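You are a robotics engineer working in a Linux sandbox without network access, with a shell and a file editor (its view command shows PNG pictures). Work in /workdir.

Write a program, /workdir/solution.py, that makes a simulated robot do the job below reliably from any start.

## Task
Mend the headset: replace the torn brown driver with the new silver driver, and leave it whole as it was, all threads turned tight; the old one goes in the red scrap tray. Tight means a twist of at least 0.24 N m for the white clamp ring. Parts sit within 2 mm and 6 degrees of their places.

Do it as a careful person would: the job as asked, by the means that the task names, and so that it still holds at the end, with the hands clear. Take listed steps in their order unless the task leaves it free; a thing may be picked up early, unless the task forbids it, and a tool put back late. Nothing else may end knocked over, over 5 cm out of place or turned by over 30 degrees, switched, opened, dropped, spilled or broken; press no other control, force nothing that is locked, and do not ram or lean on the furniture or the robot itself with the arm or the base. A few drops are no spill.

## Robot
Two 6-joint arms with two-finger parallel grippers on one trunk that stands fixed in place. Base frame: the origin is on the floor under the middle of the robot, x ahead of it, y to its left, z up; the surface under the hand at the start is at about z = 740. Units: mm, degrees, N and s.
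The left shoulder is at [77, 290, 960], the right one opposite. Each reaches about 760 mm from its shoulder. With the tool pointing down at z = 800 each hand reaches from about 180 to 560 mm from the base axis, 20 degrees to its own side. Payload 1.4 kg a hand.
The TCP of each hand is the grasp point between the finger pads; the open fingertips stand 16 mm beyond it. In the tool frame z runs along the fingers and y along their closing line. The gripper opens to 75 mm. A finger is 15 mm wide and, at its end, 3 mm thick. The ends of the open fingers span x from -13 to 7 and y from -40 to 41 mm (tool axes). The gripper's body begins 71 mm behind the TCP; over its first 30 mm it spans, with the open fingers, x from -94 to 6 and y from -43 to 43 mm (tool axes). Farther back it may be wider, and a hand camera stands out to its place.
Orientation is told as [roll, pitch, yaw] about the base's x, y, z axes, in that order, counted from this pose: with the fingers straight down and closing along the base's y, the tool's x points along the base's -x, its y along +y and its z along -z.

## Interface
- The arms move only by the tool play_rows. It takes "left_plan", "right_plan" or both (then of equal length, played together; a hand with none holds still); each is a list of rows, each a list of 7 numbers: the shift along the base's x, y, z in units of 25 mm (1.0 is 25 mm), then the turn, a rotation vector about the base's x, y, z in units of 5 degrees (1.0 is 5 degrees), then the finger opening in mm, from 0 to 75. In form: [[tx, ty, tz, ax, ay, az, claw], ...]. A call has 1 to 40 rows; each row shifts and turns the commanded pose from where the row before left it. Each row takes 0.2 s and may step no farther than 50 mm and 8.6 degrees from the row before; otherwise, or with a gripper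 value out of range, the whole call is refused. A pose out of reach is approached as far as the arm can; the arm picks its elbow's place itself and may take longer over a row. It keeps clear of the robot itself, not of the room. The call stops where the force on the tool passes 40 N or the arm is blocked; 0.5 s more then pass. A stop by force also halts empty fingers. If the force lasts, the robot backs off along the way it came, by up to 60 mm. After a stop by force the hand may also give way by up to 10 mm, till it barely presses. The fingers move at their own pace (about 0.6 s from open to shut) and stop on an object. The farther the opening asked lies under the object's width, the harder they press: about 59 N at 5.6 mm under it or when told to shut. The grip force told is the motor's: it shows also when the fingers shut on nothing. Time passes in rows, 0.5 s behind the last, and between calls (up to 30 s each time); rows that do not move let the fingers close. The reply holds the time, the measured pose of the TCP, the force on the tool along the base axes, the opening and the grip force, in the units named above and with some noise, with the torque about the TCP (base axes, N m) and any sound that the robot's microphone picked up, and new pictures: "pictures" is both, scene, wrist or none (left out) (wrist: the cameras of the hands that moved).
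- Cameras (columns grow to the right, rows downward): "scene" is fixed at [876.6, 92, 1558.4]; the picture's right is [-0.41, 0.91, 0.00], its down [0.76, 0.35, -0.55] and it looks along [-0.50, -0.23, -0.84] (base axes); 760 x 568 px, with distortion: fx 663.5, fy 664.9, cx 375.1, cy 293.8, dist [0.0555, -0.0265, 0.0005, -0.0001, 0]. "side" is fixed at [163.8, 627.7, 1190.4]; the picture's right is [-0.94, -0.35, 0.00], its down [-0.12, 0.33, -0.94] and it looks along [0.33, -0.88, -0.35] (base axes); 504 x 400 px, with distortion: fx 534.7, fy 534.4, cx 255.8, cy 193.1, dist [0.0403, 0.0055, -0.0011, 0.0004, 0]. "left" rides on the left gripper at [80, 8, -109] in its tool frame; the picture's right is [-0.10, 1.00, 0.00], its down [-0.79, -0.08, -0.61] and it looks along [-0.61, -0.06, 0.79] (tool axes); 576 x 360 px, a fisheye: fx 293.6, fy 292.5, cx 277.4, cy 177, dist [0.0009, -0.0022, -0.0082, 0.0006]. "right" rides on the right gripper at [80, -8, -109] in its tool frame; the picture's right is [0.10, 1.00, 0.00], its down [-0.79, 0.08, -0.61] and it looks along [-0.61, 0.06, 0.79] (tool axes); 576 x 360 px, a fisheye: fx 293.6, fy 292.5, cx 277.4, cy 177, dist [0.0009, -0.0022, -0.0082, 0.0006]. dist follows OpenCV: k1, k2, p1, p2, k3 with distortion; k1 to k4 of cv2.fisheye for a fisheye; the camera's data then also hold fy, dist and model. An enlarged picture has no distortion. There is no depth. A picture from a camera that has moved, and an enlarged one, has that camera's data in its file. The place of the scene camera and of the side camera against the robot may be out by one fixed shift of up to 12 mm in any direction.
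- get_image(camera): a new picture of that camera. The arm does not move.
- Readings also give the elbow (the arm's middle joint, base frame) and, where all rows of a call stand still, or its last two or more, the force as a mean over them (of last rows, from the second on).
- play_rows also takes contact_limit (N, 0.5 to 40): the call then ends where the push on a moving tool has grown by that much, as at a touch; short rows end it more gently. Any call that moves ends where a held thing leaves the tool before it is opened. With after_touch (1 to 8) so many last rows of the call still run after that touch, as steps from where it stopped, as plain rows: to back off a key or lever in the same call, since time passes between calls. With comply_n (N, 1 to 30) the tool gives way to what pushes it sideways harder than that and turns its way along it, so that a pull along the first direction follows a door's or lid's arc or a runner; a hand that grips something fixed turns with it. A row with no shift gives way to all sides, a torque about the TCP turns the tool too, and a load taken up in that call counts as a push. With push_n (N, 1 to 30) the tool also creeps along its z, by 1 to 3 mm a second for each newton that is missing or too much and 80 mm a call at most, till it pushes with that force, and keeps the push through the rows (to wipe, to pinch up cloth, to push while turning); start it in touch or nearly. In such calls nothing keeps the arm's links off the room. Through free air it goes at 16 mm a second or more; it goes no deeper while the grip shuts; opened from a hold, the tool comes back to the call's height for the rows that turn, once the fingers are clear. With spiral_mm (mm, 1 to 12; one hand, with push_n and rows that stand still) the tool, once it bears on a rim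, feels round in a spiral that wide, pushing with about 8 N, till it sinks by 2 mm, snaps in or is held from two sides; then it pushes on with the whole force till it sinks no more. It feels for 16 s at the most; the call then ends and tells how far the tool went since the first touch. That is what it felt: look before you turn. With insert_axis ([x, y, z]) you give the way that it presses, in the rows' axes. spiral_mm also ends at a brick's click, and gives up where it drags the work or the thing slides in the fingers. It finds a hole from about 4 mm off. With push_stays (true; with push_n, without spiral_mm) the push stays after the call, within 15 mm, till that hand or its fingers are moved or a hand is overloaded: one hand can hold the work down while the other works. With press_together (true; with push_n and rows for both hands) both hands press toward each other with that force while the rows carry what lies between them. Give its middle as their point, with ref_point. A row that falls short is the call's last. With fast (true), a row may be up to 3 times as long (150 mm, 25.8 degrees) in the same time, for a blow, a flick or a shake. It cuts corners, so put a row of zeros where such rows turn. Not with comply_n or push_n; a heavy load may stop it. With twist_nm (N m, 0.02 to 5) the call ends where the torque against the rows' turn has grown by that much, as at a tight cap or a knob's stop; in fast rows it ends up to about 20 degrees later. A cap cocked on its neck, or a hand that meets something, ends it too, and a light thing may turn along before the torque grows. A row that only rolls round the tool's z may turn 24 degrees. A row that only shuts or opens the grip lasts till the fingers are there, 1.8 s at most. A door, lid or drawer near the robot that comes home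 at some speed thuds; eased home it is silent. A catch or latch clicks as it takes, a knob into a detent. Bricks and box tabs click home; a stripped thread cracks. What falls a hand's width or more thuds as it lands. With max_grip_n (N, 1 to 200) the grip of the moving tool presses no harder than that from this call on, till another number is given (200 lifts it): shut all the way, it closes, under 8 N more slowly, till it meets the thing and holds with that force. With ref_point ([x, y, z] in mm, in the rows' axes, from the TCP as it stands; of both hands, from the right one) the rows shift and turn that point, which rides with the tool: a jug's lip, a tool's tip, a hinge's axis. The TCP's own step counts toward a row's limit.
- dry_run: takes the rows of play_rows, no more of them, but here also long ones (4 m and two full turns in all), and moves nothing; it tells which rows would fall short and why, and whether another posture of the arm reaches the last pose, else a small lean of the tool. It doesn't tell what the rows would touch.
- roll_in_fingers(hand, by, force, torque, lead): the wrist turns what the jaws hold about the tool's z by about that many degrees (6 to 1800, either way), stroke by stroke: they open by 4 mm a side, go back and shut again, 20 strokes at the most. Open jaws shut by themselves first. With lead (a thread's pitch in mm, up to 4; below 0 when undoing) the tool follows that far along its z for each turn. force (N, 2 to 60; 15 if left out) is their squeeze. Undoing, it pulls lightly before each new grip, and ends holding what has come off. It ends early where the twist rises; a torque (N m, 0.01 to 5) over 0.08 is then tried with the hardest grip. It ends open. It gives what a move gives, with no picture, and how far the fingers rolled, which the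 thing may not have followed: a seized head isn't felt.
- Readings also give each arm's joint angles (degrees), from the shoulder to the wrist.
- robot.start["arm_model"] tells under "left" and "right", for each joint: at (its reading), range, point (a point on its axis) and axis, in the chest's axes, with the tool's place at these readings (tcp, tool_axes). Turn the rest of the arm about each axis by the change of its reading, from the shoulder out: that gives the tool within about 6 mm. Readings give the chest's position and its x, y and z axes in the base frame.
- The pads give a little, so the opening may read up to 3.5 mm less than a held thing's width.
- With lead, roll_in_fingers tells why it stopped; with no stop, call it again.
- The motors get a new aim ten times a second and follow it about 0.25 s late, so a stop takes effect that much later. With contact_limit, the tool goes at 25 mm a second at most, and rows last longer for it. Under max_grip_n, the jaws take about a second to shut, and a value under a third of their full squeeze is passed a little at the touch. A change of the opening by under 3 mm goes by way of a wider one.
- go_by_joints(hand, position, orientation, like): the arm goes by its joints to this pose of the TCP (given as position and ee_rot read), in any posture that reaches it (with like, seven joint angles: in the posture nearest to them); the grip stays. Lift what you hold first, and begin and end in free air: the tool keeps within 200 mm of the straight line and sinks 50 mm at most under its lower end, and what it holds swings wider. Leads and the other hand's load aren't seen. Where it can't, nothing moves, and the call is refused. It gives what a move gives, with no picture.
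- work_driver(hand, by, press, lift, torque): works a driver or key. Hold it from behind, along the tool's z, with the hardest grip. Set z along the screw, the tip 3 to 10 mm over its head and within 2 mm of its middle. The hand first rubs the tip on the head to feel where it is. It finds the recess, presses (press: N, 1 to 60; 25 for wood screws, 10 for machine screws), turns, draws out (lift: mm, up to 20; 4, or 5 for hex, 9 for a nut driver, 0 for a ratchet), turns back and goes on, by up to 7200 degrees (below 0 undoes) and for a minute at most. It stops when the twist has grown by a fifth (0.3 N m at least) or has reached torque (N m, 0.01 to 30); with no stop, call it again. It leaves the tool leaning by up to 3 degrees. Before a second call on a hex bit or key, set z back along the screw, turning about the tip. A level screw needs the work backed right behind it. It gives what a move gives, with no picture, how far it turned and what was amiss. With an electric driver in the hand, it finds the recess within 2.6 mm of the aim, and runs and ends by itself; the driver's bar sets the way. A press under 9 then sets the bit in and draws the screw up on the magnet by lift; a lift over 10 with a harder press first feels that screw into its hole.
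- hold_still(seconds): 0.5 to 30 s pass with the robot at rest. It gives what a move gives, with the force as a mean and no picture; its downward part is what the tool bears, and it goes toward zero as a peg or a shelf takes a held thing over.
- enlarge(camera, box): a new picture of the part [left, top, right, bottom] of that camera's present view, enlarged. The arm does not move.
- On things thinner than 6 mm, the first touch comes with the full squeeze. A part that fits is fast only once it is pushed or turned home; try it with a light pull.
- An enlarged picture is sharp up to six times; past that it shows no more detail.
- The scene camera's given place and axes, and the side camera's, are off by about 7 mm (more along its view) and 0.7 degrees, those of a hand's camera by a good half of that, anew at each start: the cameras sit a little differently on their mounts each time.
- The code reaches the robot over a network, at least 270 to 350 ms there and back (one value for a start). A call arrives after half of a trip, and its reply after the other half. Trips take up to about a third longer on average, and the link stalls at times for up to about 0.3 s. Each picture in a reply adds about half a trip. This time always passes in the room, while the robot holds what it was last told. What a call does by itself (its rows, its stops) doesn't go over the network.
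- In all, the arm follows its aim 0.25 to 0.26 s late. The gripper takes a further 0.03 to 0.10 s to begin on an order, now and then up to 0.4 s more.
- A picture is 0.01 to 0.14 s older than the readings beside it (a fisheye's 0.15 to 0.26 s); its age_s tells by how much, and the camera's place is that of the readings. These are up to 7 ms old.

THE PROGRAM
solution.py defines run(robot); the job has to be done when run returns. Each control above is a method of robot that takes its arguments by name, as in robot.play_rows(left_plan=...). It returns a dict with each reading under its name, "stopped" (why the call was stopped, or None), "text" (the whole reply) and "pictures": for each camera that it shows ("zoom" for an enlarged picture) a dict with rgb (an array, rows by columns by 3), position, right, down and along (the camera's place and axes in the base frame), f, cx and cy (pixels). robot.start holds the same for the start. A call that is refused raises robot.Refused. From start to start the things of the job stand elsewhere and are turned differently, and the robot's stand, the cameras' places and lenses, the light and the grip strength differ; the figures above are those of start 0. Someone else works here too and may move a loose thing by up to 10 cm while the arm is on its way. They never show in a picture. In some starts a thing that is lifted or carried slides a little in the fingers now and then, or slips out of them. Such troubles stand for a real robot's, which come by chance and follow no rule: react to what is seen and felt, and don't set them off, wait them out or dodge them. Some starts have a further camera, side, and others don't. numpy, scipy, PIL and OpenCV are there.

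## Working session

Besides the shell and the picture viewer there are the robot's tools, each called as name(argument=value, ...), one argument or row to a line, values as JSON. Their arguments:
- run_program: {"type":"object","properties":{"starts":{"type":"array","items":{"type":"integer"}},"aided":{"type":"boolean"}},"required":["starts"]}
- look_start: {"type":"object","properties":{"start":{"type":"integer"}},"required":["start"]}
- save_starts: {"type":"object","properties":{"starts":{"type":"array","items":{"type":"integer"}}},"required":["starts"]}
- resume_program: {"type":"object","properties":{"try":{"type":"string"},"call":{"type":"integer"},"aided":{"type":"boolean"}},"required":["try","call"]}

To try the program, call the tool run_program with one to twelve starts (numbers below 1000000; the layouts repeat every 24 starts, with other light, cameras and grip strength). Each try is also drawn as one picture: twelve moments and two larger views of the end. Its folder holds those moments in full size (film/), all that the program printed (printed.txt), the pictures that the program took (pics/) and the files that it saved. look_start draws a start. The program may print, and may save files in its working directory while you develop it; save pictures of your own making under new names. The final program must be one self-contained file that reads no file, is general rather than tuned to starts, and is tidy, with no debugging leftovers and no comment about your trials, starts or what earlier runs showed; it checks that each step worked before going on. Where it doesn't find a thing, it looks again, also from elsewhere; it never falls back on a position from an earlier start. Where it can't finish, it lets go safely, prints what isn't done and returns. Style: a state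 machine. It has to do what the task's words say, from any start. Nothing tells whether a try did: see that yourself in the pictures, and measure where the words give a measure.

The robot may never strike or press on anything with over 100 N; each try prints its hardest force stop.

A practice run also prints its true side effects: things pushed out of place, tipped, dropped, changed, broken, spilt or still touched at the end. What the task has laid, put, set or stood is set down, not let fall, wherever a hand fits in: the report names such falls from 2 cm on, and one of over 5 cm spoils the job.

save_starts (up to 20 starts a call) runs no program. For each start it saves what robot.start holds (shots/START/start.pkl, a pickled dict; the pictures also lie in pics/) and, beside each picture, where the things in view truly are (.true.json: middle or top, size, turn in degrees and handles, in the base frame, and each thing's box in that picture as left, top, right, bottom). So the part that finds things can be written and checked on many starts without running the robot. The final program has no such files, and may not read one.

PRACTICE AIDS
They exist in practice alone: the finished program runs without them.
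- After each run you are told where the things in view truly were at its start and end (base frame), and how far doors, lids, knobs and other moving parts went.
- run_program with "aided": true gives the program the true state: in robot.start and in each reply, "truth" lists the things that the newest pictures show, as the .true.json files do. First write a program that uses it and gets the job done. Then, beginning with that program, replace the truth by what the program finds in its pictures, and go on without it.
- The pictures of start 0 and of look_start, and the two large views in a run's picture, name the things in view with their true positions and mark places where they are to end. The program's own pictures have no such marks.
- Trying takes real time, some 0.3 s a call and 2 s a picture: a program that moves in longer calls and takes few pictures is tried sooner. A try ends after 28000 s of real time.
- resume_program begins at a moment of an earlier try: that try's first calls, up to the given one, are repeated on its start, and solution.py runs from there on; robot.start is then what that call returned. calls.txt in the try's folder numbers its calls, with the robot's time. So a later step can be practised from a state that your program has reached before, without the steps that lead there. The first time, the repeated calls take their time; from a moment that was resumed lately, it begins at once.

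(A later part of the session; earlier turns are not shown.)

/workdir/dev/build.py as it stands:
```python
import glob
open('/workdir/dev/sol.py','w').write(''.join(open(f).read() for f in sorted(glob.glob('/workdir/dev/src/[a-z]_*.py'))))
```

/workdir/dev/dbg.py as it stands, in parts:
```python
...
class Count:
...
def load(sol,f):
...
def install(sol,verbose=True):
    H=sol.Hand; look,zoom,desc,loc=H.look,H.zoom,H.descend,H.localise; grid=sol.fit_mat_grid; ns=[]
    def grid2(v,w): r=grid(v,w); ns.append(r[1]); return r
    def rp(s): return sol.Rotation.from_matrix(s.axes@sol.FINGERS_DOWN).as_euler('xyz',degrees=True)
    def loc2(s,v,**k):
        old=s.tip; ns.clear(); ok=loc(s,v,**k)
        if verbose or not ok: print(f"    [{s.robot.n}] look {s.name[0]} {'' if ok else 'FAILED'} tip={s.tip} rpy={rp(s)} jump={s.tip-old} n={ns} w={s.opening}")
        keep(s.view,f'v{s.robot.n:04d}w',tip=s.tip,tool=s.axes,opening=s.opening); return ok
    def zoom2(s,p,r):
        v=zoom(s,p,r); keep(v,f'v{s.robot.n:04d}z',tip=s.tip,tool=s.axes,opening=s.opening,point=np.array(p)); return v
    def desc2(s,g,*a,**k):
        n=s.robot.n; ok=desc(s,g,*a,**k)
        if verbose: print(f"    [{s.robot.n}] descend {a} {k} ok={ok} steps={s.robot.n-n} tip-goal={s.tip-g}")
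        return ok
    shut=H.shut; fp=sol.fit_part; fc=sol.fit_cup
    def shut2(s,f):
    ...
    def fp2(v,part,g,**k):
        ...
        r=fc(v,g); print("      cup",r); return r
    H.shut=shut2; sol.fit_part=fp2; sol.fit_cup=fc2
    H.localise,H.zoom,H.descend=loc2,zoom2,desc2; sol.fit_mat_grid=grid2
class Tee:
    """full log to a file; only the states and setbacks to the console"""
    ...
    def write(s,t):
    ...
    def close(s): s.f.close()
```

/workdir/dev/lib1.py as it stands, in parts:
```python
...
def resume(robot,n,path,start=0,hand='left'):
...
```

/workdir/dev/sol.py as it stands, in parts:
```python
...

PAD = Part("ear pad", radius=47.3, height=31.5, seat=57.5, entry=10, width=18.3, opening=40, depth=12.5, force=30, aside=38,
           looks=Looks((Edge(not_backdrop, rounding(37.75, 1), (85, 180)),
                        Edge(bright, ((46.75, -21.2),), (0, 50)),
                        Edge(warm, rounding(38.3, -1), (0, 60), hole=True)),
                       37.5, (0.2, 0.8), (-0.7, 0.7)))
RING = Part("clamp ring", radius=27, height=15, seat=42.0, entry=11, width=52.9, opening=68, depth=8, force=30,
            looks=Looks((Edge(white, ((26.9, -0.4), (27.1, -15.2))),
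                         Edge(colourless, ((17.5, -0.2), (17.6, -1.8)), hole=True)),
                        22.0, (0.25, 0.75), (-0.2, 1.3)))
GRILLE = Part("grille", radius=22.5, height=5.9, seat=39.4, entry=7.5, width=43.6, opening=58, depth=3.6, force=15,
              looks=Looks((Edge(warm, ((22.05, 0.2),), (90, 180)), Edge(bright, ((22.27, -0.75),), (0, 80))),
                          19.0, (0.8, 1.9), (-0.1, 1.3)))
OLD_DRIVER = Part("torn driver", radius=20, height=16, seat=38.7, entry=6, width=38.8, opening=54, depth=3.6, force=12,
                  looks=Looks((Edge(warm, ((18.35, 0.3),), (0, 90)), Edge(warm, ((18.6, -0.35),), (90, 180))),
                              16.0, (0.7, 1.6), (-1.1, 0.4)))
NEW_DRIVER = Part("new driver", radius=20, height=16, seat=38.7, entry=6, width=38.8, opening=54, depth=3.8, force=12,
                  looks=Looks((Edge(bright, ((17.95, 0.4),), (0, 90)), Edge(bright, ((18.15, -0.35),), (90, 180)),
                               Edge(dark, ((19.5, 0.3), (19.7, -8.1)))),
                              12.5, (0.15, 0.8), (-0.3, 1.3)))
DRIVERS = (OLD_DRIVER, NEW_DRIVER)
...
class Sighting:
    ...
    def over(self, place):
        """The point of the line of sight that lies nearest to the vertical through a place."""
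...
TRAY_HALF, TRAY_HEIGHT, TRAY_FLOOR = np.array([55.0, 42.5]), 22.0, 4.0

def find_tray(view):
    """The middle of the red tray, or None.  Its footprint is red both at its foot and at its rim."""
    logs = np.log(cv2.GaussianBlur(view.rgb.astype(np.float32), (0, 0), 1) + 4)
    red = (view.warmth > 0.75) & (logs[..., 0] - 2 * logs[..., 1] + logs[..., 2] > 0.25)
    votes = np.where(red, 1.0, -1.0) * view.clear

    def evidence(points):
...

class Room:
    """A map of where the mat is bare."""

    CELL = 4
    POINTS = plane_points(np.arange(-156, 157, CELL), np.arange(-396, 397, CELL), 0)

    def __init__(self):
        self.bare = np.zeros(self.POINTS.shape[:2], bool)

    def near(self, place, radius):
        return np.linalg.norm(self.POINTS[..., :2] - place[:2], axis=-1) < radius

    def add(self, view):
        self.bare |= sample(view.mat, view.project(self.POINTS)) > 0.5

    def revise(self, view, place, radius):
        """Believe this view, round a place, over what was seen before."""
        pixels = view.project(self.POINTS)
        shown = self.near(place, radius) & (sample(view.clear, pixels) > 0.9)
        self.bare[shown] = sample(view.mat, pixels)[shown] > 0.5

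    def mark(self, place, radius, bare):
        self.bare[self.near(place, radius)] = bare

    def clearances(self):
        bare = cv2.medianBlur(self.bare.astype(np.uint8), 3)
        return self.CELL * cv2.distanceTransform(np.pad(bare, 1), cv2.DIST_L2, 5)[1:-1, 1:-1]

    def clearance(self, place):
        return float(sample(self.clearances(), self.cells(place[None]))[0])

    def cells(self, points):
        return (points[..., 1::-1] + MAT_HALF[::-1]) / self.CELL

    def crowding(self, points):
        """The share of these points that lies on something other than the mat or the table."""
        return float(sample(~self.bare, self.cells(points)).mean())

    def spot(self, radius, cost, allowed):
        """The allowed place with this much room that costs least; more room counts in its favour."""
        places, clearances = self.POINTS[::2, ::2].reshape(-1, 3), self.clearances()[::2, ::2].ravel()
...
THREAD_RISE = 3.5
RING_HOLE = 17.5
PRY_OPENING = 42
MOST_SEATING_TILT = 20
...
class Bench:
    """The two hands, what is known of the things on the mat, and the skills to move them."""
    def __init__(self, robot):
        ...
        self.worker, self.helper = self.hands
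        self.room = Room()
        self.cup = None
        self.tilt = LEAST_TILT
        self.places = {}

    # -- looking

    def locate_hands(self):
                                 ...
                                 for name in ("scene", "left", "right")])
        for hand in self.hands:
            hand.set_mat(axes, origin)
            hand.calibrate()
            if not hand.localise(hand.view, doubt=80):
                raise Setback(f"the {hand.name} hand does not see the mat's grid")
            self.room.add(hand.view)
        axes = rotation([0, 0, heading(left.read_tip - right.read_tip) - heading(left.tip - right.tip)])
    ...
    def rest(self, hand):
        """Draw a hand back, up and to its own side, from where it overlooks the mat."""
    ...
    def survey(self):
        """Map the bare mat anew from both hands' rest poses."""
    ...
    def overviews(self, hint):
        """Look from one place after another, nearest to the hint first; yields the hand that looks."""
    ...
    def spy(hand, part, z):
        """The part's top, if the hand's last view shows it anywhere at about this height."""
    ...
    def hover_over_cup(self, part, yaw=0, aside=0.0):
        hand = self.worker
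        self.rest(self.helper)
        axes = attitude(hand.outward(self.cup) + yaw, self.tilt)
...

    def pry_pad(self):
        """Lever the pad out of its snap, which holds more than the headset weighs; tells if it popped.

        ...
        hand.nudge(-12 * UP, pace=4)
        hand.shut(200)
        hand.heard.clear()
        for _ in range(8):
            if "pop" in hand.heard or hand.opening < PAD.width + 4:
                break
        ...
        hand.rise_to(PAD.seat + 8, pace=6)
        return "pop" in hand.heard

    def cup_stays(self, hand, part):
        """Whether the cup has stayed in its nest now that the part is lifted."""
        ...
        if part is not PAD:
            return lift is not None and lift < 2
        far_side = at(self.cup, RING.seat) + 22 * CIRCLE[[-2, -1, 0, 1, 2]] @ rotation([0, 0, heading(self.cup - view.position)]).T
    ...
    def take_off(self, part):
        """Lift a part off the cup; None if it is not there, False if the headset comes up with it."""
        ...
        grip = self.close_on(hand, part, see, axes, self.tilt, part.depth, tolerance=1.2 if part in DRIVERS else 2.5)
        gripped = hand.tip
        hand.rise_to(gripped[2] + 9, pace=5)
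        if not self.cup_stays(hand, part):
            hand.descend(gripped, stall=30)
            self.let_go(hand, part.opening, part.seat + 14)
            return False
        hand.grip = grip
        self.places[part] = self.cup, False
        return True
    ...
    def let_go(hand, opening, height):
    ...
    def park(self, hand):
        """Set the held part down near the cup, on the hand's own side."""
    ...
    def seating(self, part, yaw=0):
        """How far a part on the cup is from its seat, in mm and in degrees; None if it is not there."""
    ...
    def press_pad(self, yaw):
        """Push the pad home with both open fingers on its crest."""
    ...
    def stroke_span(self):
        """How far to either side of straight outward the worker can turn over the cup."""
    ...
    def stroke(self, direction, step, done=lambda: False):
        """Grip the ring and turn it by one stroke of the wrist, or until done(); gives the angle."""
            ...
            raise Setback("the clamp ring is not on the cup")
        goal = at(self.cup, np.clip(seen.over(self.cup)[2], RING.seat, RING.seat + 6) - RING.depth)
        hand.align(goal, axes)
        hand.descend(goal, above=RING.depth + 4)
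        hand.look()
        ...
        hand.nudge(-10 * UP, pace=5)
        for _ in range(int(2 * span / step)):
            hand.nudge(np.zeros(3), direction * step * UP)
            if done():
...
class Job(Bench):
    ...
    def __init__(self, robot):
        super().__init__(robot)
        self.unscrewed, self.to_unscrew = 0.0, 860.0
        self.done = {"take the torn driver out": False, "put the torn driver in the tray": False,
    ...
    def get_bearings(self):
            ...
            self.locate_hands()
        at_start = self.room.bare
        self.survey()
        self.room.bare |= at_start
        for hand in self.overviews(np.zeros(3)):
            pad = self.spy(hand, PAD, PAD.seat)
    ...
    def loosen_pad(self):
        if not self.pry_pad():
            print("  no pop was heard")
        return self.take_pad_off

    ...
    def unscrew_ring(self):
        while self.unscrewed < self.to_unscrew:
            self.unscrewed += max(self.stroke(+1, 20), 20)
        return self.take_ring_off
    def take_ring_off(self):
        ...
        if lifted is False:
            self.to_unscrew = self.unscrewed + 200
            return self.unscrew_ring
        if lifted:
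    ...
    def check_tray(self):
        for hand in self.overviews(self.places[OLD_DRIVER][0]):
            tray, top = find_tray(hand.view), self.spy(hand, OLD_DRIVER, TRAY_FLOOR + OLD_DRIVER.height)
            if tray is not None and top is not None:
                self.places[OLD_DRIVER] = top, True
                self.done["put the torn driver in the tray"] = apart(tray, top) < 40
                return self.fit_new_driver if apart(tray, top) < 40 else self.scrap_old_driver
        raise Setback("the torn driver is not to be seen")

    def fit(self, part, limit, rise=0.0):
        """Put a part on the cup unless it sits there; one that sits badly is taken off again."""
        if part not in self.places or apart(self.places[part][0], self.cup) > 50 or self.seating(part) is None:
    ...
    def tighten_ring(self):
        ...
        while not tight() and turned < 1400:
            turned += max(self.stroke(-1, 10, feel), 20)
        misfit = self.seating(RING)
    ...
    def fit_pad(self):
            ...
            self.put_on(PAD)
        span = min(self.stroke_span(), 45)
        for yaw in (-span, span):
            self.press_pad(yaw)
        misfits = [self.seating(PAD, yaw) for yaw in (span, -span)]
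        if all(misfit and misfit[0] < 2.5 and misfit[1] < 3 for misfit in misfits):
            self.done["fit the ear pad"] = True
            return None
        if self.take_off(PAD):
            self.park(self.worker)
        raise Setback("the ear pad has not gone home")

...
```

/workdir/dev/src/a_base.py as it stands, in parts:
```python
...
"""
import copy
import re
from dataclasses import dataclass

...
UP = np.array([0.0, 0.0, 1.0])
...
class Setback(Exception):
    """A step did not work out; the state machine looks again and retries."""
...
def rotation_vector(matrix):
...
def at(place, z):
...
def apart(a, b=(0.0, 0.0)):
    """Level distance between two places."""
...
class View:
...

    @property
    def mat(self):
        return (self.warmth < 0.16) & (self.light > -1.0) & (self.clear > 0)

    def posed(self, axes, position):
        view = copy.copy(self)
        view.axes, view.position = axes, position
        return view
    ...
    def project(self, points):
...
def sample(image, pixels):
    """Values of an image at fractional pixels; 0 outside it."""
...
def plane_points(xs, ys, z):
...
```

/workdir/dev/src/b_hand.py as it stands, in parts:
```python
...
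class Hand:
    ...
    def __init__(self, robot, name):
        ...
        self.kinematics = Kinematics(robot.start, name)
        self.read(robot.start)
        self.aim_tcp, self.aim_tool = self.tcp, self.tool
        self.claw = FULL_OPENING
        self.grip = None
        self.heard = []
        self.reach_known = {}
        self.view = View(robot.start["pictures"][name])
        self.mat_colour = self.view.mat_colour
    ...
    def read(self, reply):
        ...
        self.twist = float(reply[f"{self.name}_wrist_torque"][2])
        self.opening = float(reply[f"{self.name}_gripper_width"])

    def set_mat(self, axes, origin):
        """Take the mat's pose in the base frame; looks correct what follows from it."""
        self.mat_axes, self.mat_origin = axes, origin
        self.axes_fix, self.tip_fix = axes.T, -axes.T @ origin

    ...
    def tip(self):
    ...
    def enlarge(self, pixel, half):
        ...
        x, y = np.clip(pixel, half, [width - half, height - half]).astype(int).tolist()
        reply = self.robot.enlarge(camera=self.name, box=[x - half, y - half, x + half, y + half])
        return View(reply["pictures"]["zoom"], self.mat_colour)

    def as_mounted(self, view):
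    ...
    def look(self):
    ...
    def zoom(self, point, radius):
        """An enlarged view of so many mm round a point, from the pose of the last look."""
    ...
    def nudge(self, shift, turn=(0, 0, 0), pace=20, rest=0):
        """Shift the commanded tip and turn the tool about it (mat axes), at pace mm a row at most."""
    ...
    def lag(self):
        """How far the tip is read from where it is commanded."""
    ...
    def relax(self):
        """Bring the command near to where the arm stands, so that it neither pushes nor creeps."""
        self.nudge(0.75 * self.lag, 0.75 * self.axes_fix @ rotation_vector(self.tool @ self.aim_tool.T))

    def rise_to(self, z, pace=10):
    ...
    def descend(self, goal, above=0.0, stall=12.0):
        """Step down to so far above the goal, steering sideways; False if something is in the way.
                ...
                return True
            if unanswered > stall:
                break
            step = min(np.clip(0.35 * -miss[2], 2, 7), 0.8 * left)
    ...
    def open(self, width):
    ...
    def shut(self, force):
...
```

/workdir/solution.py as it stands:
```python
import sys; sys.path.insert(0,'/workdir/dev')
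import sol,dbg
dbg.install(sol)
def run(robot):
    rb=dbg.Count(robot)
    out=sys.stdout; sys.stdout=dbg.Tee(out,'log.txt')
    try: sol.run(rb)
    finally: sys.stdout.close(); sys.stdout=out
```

View /workdir/dev/m.png

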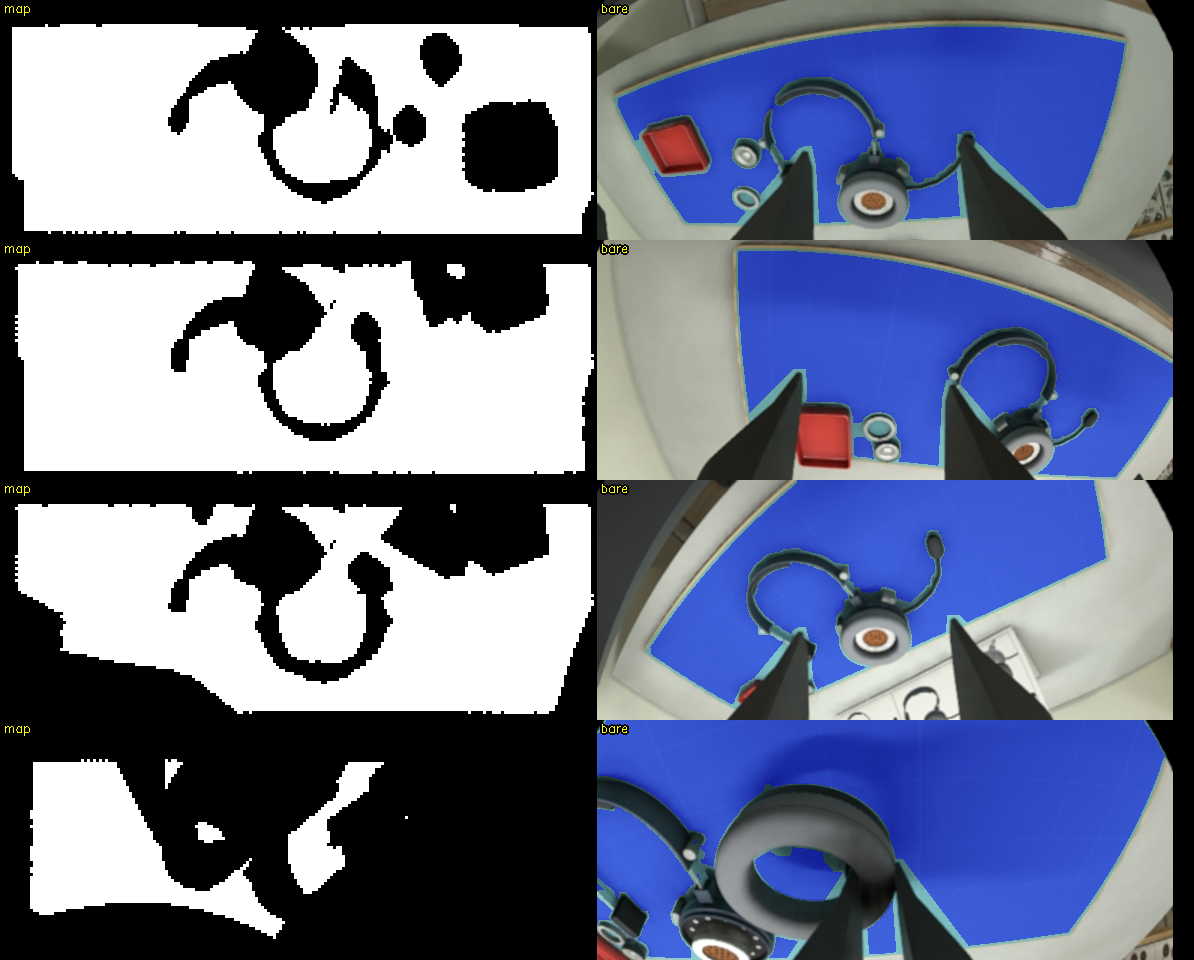

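```bash
cd /workdir/dev; python3 - <<'E'
def sub(p,*pairs):
    s=open(p).read()
    for a,b in pairs:
        assert s.count(a)==1,(p,a,s.count(a)); s=s.replace(a,b)
    open(p,'w').write(s)
open('sub.py','w').write('''def sub(p,*pairs):
    s=open(p).read()
    for a,b in pairs:
        assert s.count(a)==1,(p,a,s.count(a)); s=s.replace(a,b)
    open(p,'w').write(s)
def between(p,a,b,new):
    s=open(p).read(); assert s.count(a)==1,(a,s.count(a)); i=s.index(a); j=s.index(b,i+1); open(p,'w').write(s[:i]+new+s[j:])
''')
from sub import between
sub('src/a_base.py',('''    def posed(self, axes, position):''','''    @property
    def bare(self):
        """The mat less its rims and less thin dark things, which take on its colour."""
        thin = cv2.morphologyEx(self.light, cv2.MORPH_BLACKHAT, np.ones((15, 15))) > 0.3
        return cv2.erode((self.mat & ~thin).astype(np.uint8), np.ones((3, 3)))

    def posed(self, axes, position):'''),("import copy\nimport re\n","import copy\n"))
between('src/d_job.py','class Room:','    def cells(','''class Room:
    """A map of the free space over the mat: what the bare mat was seen through."""

    CELL = 4
    POINTS = plane_points(np.arange(-156, 157, CELL), np.arange(-396, 397, CELL), 0)
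    LAYERS = POINTS + np.arange(0, 25, CELL)[:, None, None, None] * UP

    def __init__(self):
        self.free = np.zeros(self.LAYERS.shape[:3], bool)

    def near(self, place, radius):
        return np.linalg.norm(self.POINTS[..., :2] - place[:2], axis=-1) < radius

    def add(self, view):
        self.free |= sample(view.bare, view.project(self.LAYERS)) > 0.9

    def renew(self, views):
        """Believe these views, wherever they reach, over what was seen before."""
        for view in views:
            self.free &= sample(cv2.erode(view.clear, np.ones((5, 5))), view.project(self.LAYERS)) < 0.9
        for view in views:
            self.add(view)

    def revise(self, view, place, radius):
        """Take whatever this view shows on the ground round a place as an obstacle."""
        pixels = view.project(self.POINTS)
        self.free[0] &= ~(self.near(place, radius) & (sample((view.clear > 0) & ~view.mat, pixels) > 0.9))

    def mark(self, place, radius, free):
        self.free[:, self.near(place, radius)] = free

    def clearances(self):
        blocked = (~self.free.all(0)).astype(np.uint8)
        blocked &= cv2.boxFilter(blocked, -1, (3, 3), normalize=False) > 1
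        return self.CELL * cv2.distanceTransform(np.pad(1 - blocked, 1), cv2.DIST_L2, 5)[1:-1, 1:-1]

    def clearance(self, place):
        return float(sample(self.clearances(), self.cells(place[None]))[0])

''')
sub('src/d_job.py',
("sample(~self.bare, self.cells(points))","sample(~self.free.all(0), self.cells(points))"),
('''        self.room = Room()
        for hand in self.hands:
            self.rest(hand)
        for hand in self.hands:
            if hand.look():
                self.room.add(hand.view)
''','''        for hand in self.hands:
            self.rest(hand)
        self.room.renew([hand.view for hand in self.hands if hand.look()])
'''),
('''        at_start = self.room.bare
        self.survey()
        self.room.bare |= at_start
''','''        for hand in self.hands:
            self.rest(hand)
        for hand in self.hands:
            if hand.look():
                self.room.add(hand.view)
'''),
('''        hand.heard.clear()
        for _ in range(8):
            if "pop" in hand.heard or hand.opening < PAD.width + 4:''','''        for _ in range(8):
            if not self.pad_fast or hand.opening < PAD.width + 4:'''),
('''        return "pop" in hand.heard
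''',''),
('''which holds more than the headset weighs; tells if it popped.''','''which holds more than the headset weighs.'''),
('''    def pry_pad(self):''','''    @property
    def pad_fast(self):
        """The pad pops when it comes loose and snaps when it goes home."""
        return next((sound == "snap" for sound in self.worker.heard[::-1] if sound in ("pop", "snap")), True)

    def pry_pad(self):'''),
('''        gripped = hand.tip
        hand.rise_to(gripped[2] + 9, pace=5)
        if not self.cup_stays(hand, part):
            hand.descend(gripped, stall=30)
            self.let_go''','''        gripped = hand.tip
        if part is PAD and was_loose and self.pad_fast:
            self.let_go(hand, part.opening, part.seat + 14)
            return False
        hand.ease_up(9 if part is PAD else 4)
        if not self.cup_stays(hand, part):
            hand.descend(gripped - 3 * UP, stall=30)
            self.let_go'''),
('''        hand = self.worker
        hand.claw = 45 if part in DRIVERS''','''        hand, was_loose = self.worker, not self.pad_fast
        hand.claw = 45 if part in DRIVERS'''),
("return lift is not None and lift < 2","return lift is not None and lift < 1.5"),
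('''        if not self.pry_pad():
            print("  no pop was heard")
        return self.take_pad_off''','''        for _ in range(2):
            if self.pad_fast:
                self.pry_pad()
        return self.take_pad_off'''),
("self.unscrewed, self.to_unscrew = 0.0, 860.0","self.unscrewed, self.to_unscrew = 0.0, THREAD_TURN"),
("RING_HOLE = 17.5\n","THREAD_TURN = 765\nRING_HOLE = 17.5\n"),
("self.unscrewed += max(self.stroke(+1, 20), 20)","self.unscrewed += max(self.stroke(+1, 180), 20)"),
('''            self.to_unscrew = self.unscrewed + 200
            return self.unscrew_ring''','''            self.to_unscrew = self.unscrewed + 100
            return self.unscrew_ring'''),
('''        goal = at(self.cup, np.clip(seen.over(self.cup)[2], RING.seat, RING.seat + 6) - RING.depth)
''','''        goal = at(self.cup, RING.seat - RING.depth + 1)
'''),
("hand.descend(goal, above=RING.depth + 4)","hand.descend(goal, above=RING.depth + 6)"),
('''        hand.shut(200)
        if abs(hand.opening - RING.width) > 3:''','''        hand.shut(40)
        if abs(hand.opening - RING.width) > 3:'''),
('''        for _ in range(int(2 * span / step)):
            hand.nudge(np.zeros(3), direction * step * UP)''','''        count = int(np.ceil(2 * span / step))
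        for _ in range(count):
            hand.nudge(np.zeros(3), direction * 2 * span / count * UP)'''),
("turned += max(self.stroke(-1, 10, feel), 20)","turned += max(self.stroke(-1, 40 if turned < 420 else 10, feel), 20)"),
('''        for hand in self.overviews(self.places[OLD_DRIVER][0]):
            tray, top = find_tray(hand.view), self.spy(hand, OLD_DRIVER, TRAY_FLOOR + OLD_DRIVER.height)
            if tray is not None and top is not None:
                self.places[OLD_DRIVER] = top, True
                self.done["put the torn driver in the tray"] = apart(tray, top) < 40
                return self.fit_new_driver if apart(tray, top) < 40 else self.scrap_old_driver
        raise Setback("the torn driver is not to be seen")
''','''        for hand in self.overviews(self.places[OLD_DRIVER][0]):
            tray = find_tray(hand.view)
            if tray is not None and tray_is_filled(hand.zoom(at(tray, 10), 70), tray):
                self.done["put the torn driver in the tray"] = True
                return self.fit_new_driver
            if tray is not None:
                break
        self.places[OLD_DRIVER] = self.places[OLD_DRIVER][0], False
        return self.scrap_old_driver
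'''),
('''        span = min(self.stroke_span(), 45)
        for yaw in (-span, span):
            self.press_pad(yaw)
        misfits = [self.seating(PAD, yaw) for yaw in (span, -span)]
        if all(misfit and misfit[0] < 2.5 and misfit[1] < 3 for misfit in misfits):''','''        for yaw in (0, 45, -45):
            if not self.pad_fast:
                self.press_pad(yaw)
        misfit = self.seating(PAD)
        if self.pad_fast and misfit and misfit[0] < 2.5 and misfit[1] < 3:'''),
('''        if self.take_off(PAD):
            self.park(self.worker)
        raise''','''        if self.pad_fast:
            self.pry_pad()
        if self.take_off(PAD):
            self.park(self.worker)
        raise'''),
)
sub('src/b_hand.py',
('''        self.heard += re.findall(r"\\w+", str(reply.get("heard", "")))
''',''),
('''        self.opening = float(reply[f"{self.name}_gripper_width"])
''','''        self.opening = float(reply[f"{self.name}_gripper_width"])
        self.listen(reply)

    def listen(self, reply):
        self.heard += str(reply.get("heard", "")).replace(",", " ").split()
'''),
('''        self.read(robot.start)
''','''        self.heard = []
        self.read(robot.start)
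'''),
('''        self.grip = None
        self.heard = []
''','''        self.grip = None
'''),
('''box=[x - half, y - half, x + half, y + half])
''','''box=[x - half, y - half, x + half, y + half])
        self.listen(reply)
'''),
('''        """Bring the command near to where the arm stands, so that it neither pushes nor creeps."""
        self.nudge(0.75 * self.lag, 0.75 * self.axes_fix @ rotation_vector(self.tool @ self.aim_tool.T))
''','''        """Take back most of a command that lies under the hand, so that it neither pushes nor creeps."""
        if self.lag[2] > 2:
            self.nudge(0.75 * self.lag, 0.75 * self.axes_fix @ rotation_vector(self.tool @ self.aim_tool.T))

    def ease_up(self, distance):
        """Rise by this much and little more."""
        height = self.tip[2] + distance
        for _ in range(15):
            if self.tip[2] < height:
                self.nudge(np.clip(height - self.tip[2], 2, 5) * UP, pace=3)
'''),
('''            if unanswered > stall:
''','''            if unanswered > max(stall, min(1.5 * left, 14)):
'''),
)
sub('src/c_parts.py',
("width=18.3, opening=40, depth=12.5, force=30","width=18.3, opening=36, depth=11, force=25"),
("16.0, (0.7, 1.6), (-1.1, 0.4)))","16.0, (0.65, 1.6), (-2.6, 0.45)))"),
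("width=52.9, opening=68","width=52.6, opening=66"),
('''def find_tray(view):
    """The middle of the red tray, or None.  Its footprint is red both at its foot and at its rim."""
    logs = np.log(cv2.GaussianBlur(view.rgb.astype(np.float32), (0, 0), 1) + 4)
    red = (view.warmth > 0.75) & (logs[..., 0] - 2 * logs[..., 1] + logs[..., 2] > 0.25)
    votes = np.where(red, 1.0, -1.0) * view.clear
''','''def red(view):
    logs = np.log(cv2.GaussianBlur(view.rgb.astype(np.float32), (0, 0), 1) + 4)
    return (view.warmth > 0.75) & (logs[..., 0] - 2 * logs[..., 1] + logs[..., 2] > 0.25)


def tray_is_filled(view, tray):
    """Whether a driver's top, which is not red, shows in the middle of the tray."""
    points = (tray + plane_points(*[np.arange(-36, 37, 2)] * 2, TRAY_HEIGHT - 2)).reshape(-1, 3)
    points = points[np.linalg.norm(points[:, :2] - tray[:2], axis=1) < 36]
    return sample(~red(view) & (view.clear > 0), view.project(points)).mean() > 0.18


def find_tray(view):
    """The middle of the red tray, or None.  Its footprint is red both at its foot and at its rim."""
    votes = np.where(red(view), 1.0, -1.0) * view.clear
'''))
E
python3 build.py; cat > t1.py <<'E'
import sol,dbg,numpy as np,glob,os,cv2
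from sol import *
for r,fs in (('037_start0',['v0011w','v0462w','v0679w','v0682w','v0684w']),('037_start4',['v0011w','v0559w']+[f[-10:-4] for f in sorted(glob.glob('/workdir/runs/037_start4/v06[3-6]*w.pkl'))])):
  for f in fs:
    v=dbg.load(sol,f'/workdir/runs/{r}/{f}.pkl'); t=find_tray(v)
    if t is None: print(r,f,None); continue
    points = (t + plane_points(*[np.arange(-36, 37, 2)] * 2, TRAY_HEIGHT - 2)).reshape(-1, 3)
    points = points[np.linalg.norm(points[:, :2] - t[:2], axis=1) < 36]
    print(r,f,t,sample(~red(v) & (v.clear > 0), v.project(points)).mean())
E
python3 t1.py
```

```text
037_start0 v0011w [ -37.5 -280.1    0. ] 0.0
037_start0 v0462w [ -40. -280.    0.] 0.0
037_start0 v0679w [ -40. -280.    0.] 0.30753145
037_start0 v0682w [ -40. -280.    0.] 0.3042169
037_start0 v0684w None
037_start4 v0011w [ 111.3 -269.8    0. ] 0.0
037_start4 v0559w [ 111.3 -269.8    0. ] 0.0
037_start4 v0636w [ 111.3 -269.8    0. ] 0.28944796
037_start4 v0637w None
037_start4 v0639w [ 111.3 -269.8    0. ] 0.28950152
037_start4 v0642w None
037_start4 v0645w None
037_start4 v0649w [ 113.7 -273.5    0. ] 0.3048444
037_start4 v0651w [ 114.3 -274.6    0. ] 0.30857965
037_start4 v0653w None
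037_start4 v0655w None
037_start4 v0657w None
037_start4 v0659w None
037_start4 v0661w None
037_start4 v0662w [ 111.3 -269.8    0. ] 0.29065582
037_start4 v0664w None
037_start4 v0666w [ 111.3 -269.8    0. ] 0.28831685
037_start4 v0669w None
```

```bash
cd /workdir/dev; python3 - <<'E'
from sub import *
sub('src/d_job.py',("tray_is_filled(hand.zoom(at(tray, 10), 70), tray)","tray_is_filled(hand.view, tray)"))
sub('src/c_parts.py',(".mean() > 0.18",".mean() > 0.15"))
E
python3 build.py
cat >> dbg.py <<'E'
STATES='get_bearings loosen_pad take_pad_off unscrew_ring take_ring_off take_grille_off take_old_driver_out scrap_old_driver check_tray fit_new_driver fit_grille set_ring_on tighten_ring undo_ring fit_pad'.split()
PARTS='PAD RING GRILLE OLD_DRIVER NEW_DRIVER'.split()
def save_job(sol,job,f):
    class P(pickle.Pickler):
        def persistent_id(s,o):
            if isinstance(o,Count): return 'robot'
            if isinstance(o,sol.Part): return next(k for k in PARTS if getattr(sol,k) is o)
            if isinstance(o,sol.View): return 'view'
    gb=job.__dict__.pop('get_bearings',None)
    P(open(f,'wb')).dump(job)
def load_job(sol,f,rb):
    class U(pickle.Unpickler):
        def persistent_load(s,k): return rb if k=='robot' else None if k=='view' else getattr(sol,k)
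    job=U(open(f,'rb')).load()
    for h in job.hands: h.read(rb.start) if f'{h.name}_position' in rb.start else None
    return job
def hook_states(sol):
    import functools
    def wrap(name):
        f=getattr(sol.Job,name)
        @functools.wraps(f)
        def g(s):
            save_job(sol,s,f'job_{s.robot.n:04d}_{name}.pk'); print(f'    == {name} at call {s.robot.n}, t={s.robot.last.get("t")}, real {time.strftime("%H:%M:%S")}'); return f(s)
        setattr(sol.Job,name,g)
    for n in STATES:
        if hasattr(sol.Job,n): wrap(n)
def main(sol,robot,resume=None,body=None):
    import sys,glob,traceback
    out=sys.stdout; sys.stdout=Tee(out,'log.txt'); install(sol); hook_states(sol)
    try:
        if resume is None: sol.run(Count(robot))
        else:
            f=glob.glob(f'/workdir/runs/{resume[0]}/job_{resume[1]:04d}_*.pk')[-1]; rb=Count(robot,resume[1]); job=load_job(sol,f,rb)
            if body: body(job)
            else: job.get_bearings=getattr(job,f.split('job_')[1][5:-3]); job.run()
    finally: sys.stdout.close(); sys.stdout=out
E
python3 - <<'E'
from sub import *
sub('dbg.py',("    H.shut=shut2;","""    stroke=sol.Bench.stroke
    def stroke2(s,d,step,done=lambda:False):
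        tw=[]
        def done2(): tw.append(round(s.worker.twist,2)); return done()
        a=stroke(s,d,step,done2); print(f'    [{s.robot.n}] stroke {d} angle={a:.0f} twists={tw}'); return a
    sol.Bench.stroke=stroke2
    H.shut=shut2;"""))
E
cat > wrap.py <<'E'
import sys; sys.path.insert(0,'/workdir/dev')
import sol,dbg
def run(robot): dbg.main(sol,robot)
E
cp wrap.py ../solution.py; python3 -c "import sol,dbg"; rm -rf ../runs/037_start*/pics
```

```text
(no output)
```

run_program(
  starts=[0,2,5,9],
)

```text
start 0: the program ran to its end; ended at 1677 s after 1220 calls; force stops 0; side effects: none; picture: runs/038_start0/film.png
truly, at the start (base frame, mm): new silver driver middle [424.0, -84.0, 760.0], turned -74.0 degrees; copper grille middle [497.0, 95.0, 789.0], turned -90.0 degrees; white clamp ring middle [497.0, 95.0, 787.0], turned -90.0 degrees; grey ear pad middle [497.0, 95.0, 793.0], turned -90.0 degrees; torn brown driver middle [497.0, 95.0, 783.0], turned -90.0 degrees; scrap top [395.0, -215.0, 756.0], turned -90.0 degrees; one-ear headset middle [437.0, 97.0, 768.0], turned -90.0 degrees; red scrap tray middle [395.0, -215.0, 763.0], turned -90.0 degrees; teal work board middle [435.0, 65.0, 756.0], turned -90.0 degrees
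truly, at the end (base frame, mm): new silver driver middle [499.0, 93.0, 783.0], turned -69.0 degrees; copper grille middle [499.0, 93.0, 789.0], turned -87.0 degrees; white clamp ring middle [499.0, 93.0, 786.0], turned -61.0 degrees; grey ear pad middle [499.0, 93.0, 793.0], turned -89.0 degrees; torn brown driver middle [396.0, -216.0, 764.0], turned -127.0 degrees; scrap top [395.0, -215.0, 756.0], turned -90.0 degrees; red scrap tray middle [395.0, -215.0, 763.0], turned -90.0 degrees; one-ear headset middle [439.0, 98.0, 768.0], turned -92.0 degrees; teal work board middle [435.0, 65.0, 756.0], turned -90.0 degrees
get bearings
loosen pad
take pad off
unscrew ring
take ring off
take grille off
take old driver out
scrap old driver
check tray
fit new driver
  setback: the fingers sit too deep or too high on the driver
fit new driver
fit grille
  setback: the grille does not sit level in the fingers
fit grille
  setback: the grille sat 4.4 mm and 3.9 degrees off its seat
fit grille
  setback: the grille does not sit level in the fingers
fit grille
  setback: the grille does not sit level in the fingers
fit grille
set ring on
tighten ring
fit pad
  setback: the ear pad is no longer where it was
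fit pad
The headset is mended.

start 2: the program ran to its end; ended at 1288 s after 847 calls; force stops 0; side effects: none; picture: runs/038_start2/film.png
truly, at the start (base frame, mm): new silver driver middle [624.0, -74.0, 760.0], turned 151.0 degrees; copper grille middle [426.0, 136.0, 789.0], turned -45.0 degrees; white clamp ring middle [426.0, 136.0, 787.0], turned -45.0 degrees; grey ear pad middle [426.0, 136.0, 793.0], turned -45.0 degrees; torn brown driver middle [426.0, 136.0, 783.0], turned -45.0 degrees; scrap top [573.0, -156.0, 756.0], turned -45.0 degrees; one-ear headset middle [382.0, 95.0, 768.0], turned -45.0 degrees; teal work board middle [403.0, 71.0, 756.0], turned -45.0 degrees; red scrap tray middle [573.0, -156.0, 763.0], turned -45.0 degrees; headset leaflet middle [720.0, 227.0, 873.0], turned -36.0 degrees
truly, at the end (base frame, mm): new silver driver middle [421.0, 134.0, 784.0], turned -173.0 degrees; copper grille middle [289.0, 325.0, 755.0], turned -11.0 degrees; white clamp ring middle [329.0, 264.0, 760.0], turned 45.0 degrees; grey ear pad middle [266.0, 99.0, 767.0], turned -63.0 degrees; torn brown driver middle [575.0, -156.0, 764.0], turned -86.0 degrees; scrap top [573.0, -155.0, 756.0], turned -45.0 degrees; one-ear headset middle [382.0, 95.0, 768.0], turned -44.0 degrees; teal work board middle [403.0, 71.0, 756.0], turned -45.0 degrees; red scrap tray middle [573.0, -155.0, 763.0], turned -45.0 degrees
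get bearings
loosen pad
take pad off
unscrew ring
take ring off
take grille off
take old driver out
scrap old driver
check tray
fit new driver
  setback: the new driver has tipped in the fingers
fit new driver
  setback: the new driver has tipped in the fingers
fit new driver
  setback: the new driver sat 0.3 mm and 6.5 degrees off its seat
fit new driver
  setback: the new driver does not sit level in the fingers
fit new driver
  setback: the new driver has tipped in the fingers
fit new driver
  setback: the new driver is out of sight
fit new driver
  setback: the new driver is out of sight
fit new driver
  setback: the new driver has tipped in the fingers
Giving up at: fit new driver
Not done: fit the new driver; fit the grille; tighten the clamp ring; fit the ear pad

start 5: the program ran to its end; ended at 314 s after 246 calls; force stops 0; side effects: none; picture: runs/038_start5/film.png
truly, at the start (base frame, mm): new silver driver middle [582.0, 148.0, 760.0], turned 102.0 degrees; copper grille middle [497.0, 145.0, 789.0], turned -90.0 degrees; white clamp ring middle [497.0, 145.0, 787.0], turned -90.0 degrees; grey ear pad middle [497.0, 145.0, 793.0], turned -90.0 degrees; torn brown driver middle [497.0, 145.0, 783.0], turned -90.0 degrees; scrap top [395.0, -165.0, 756.0], turned -90.0 degrees; one-ear headset middle [437.0, 148.0, 768.0], turned -90.0 degrees; red scrap tray middle [395.0, -165.0, 763.0], turned -90.0 degrees; teal work board middle [435.0, 115.0, 756.0], turned -90.0 degrees
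truly, at the end (base frame, mm): new silver driver middle [582.0, 148.0, 760.0], turned 102.0 degrees; copper grille middle [500.0, 141.0, 795.0], turned -93.0 degrees; white clamp ring middle [500.0, 141.0, 793.0], turned -92.0 degrees; grey ear pad middle [500.0, 141.0, 799.0], turned -91.0 degrees; torn brown driver middle [500.0, 141.0, 789.0], turned -93.0 degrees; scrap top [395.0, -165.0, 756.0], turned -90.0 degrees; red scrap tray middle [395.0, -165.0, 763.0], turned -90.0 degrees; one-ear headset middle [441.0, 146.0, 772.0], turned -92.0 degrees; teal work board middle [435.0, 115.0, 756.0], turned -90.0 degrees
get bearings
loosen pad
take pad off
loosen pad
  setback: the fingers do not get round the ear pad
loosen pad
  setback: the fingers do not get round the ear pad
loosen pad
  setback: the fingers do not get round the ear pad
loosen pad
  setback: the fingers do not get round the ear pad
loosen pad
  setback: the fingers do not get round the ear pad
loosen pad
  setback: the fingers do not get round the ear pad
loosen pad
  setback: the fingers do not get round the ear pad
Giving up at: loosen pad
Not done: take the torn driver out; put the torn driver in the tray; fit the new driver; fit the grille; tighten the clamp ring; fit the ear pad

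start 9: the program ran to its end; ended at 1488 s after 1072 calls; force stops 0; side effects: none; picture: runs/038_start9/film.png
truly, at the start (base frame, mm): new silver driver middle [617.0, -34.0, 760.0], turned 136.0 degrees; copper grille middle [547.0, 195.0, 789.0], turned -90.0 degrees; white clamp ring middle [547.0, 195.0, 787.0], turned -90.0 degrees; grey ear pad middle [547.0, 195.0, 793.0], turned -90.0 degrees; torn brown driver middle [547.0, 195.0, 783.0], turned -90.0 degrees; scrap top [470.0, -50.0, 756.0], turned 36.0 degrees; one-ear headset middle [487.0, 197.0, 768.0], turned -90.0 degrees; teal work board middle [485.0, 165.0, 756.0], turned -90.0 degrees; red scrap tray middle [470.0, -50.0, 763.0], turned 36.0 degrees
truly, at the end (base frame, mm): new silver driver middle [547.0, 194.0, 783.0], turned 152.0 degrees; copper grille middle [386.0, 14.0, 755.0], turned -120.0 degrees; white clamp ring middle [426.0, 377.0, 760.0], turned 12.0 degrees; grey ear pad middle [401.0, 274.0, 767.0], turned -79.0 degrees; torn brown driver middle [469.0, -53.0, 764.0], turned -132.0 degrees; scrap top [470.0, -50.0, 756.0], turned 36.0 degrees; one-ear headset middle [488.0, 197.0, 768.0], turned -89.0 degrees; red scrap tray middle [470.0, -50.0, 763.0], turned 36.0 degrees; teal work board middle [485.0, 165.0, 756.0], turned -90.0 degrees
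get bearings
loosen pad
take pad off
loosen pad
take pad off
unscrew ring
take ring off
take grille off
take old driver out
scrap old driver
check tray
fit new driver
  setback: the fingers do not get round the new driver
fit new driver
fit grille
  setback: the grille has tipped in the fingers
fit grille
  setback: the grille does not sit level in the fingers
fit grille
  setback: the grille does not sit level in the fingers
fit grille
  setback: the grille does not sit level in the fingers
fit grille
  setback: the grille is no longer where it was
fit grille
  setback: the grille is no longer where it was
fit grille
  setback: the grille has tipped in the fingers
fit grille
  setback: the grille has tipped in the fingers
Giving up at: fit grille
Not done: fit the grille; tighten the clamp ring; fit the ear pad
```

```bash
cd /workdir; ls; ls dev dev/src; wc -l dev/src/*.py; ls runs | tail -12
```

```text
dev
pics
runs
shots
solution.py
start0
dev:
__pycache__
build.py
cal.py
dbg.py
edge.py
fing.py
kin.py
last.sh
lib0.py
lib1.py
lib2.py
m.png
m2.png
mont.py
ov.py
plot.py
pose0.py
raw.py
see.py
sol.py
src
sub.py
t1.py
t2.py
vm.py
wrap.py

dev/src:
a_base.py
b_hand.py
c_parts.py
d_job.py
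  328 dev/src/a_base.py
  304 dev/src/b_hand.py
  271 dev/src/c_parts.py
  775 dev/src/d_job.py
 1678 total
031_start0
032_start0
033_start0
034_start0
035_start0
036_start0
037_start0
037_start4
038_start0
038_start2
038_start5
038_start9
```

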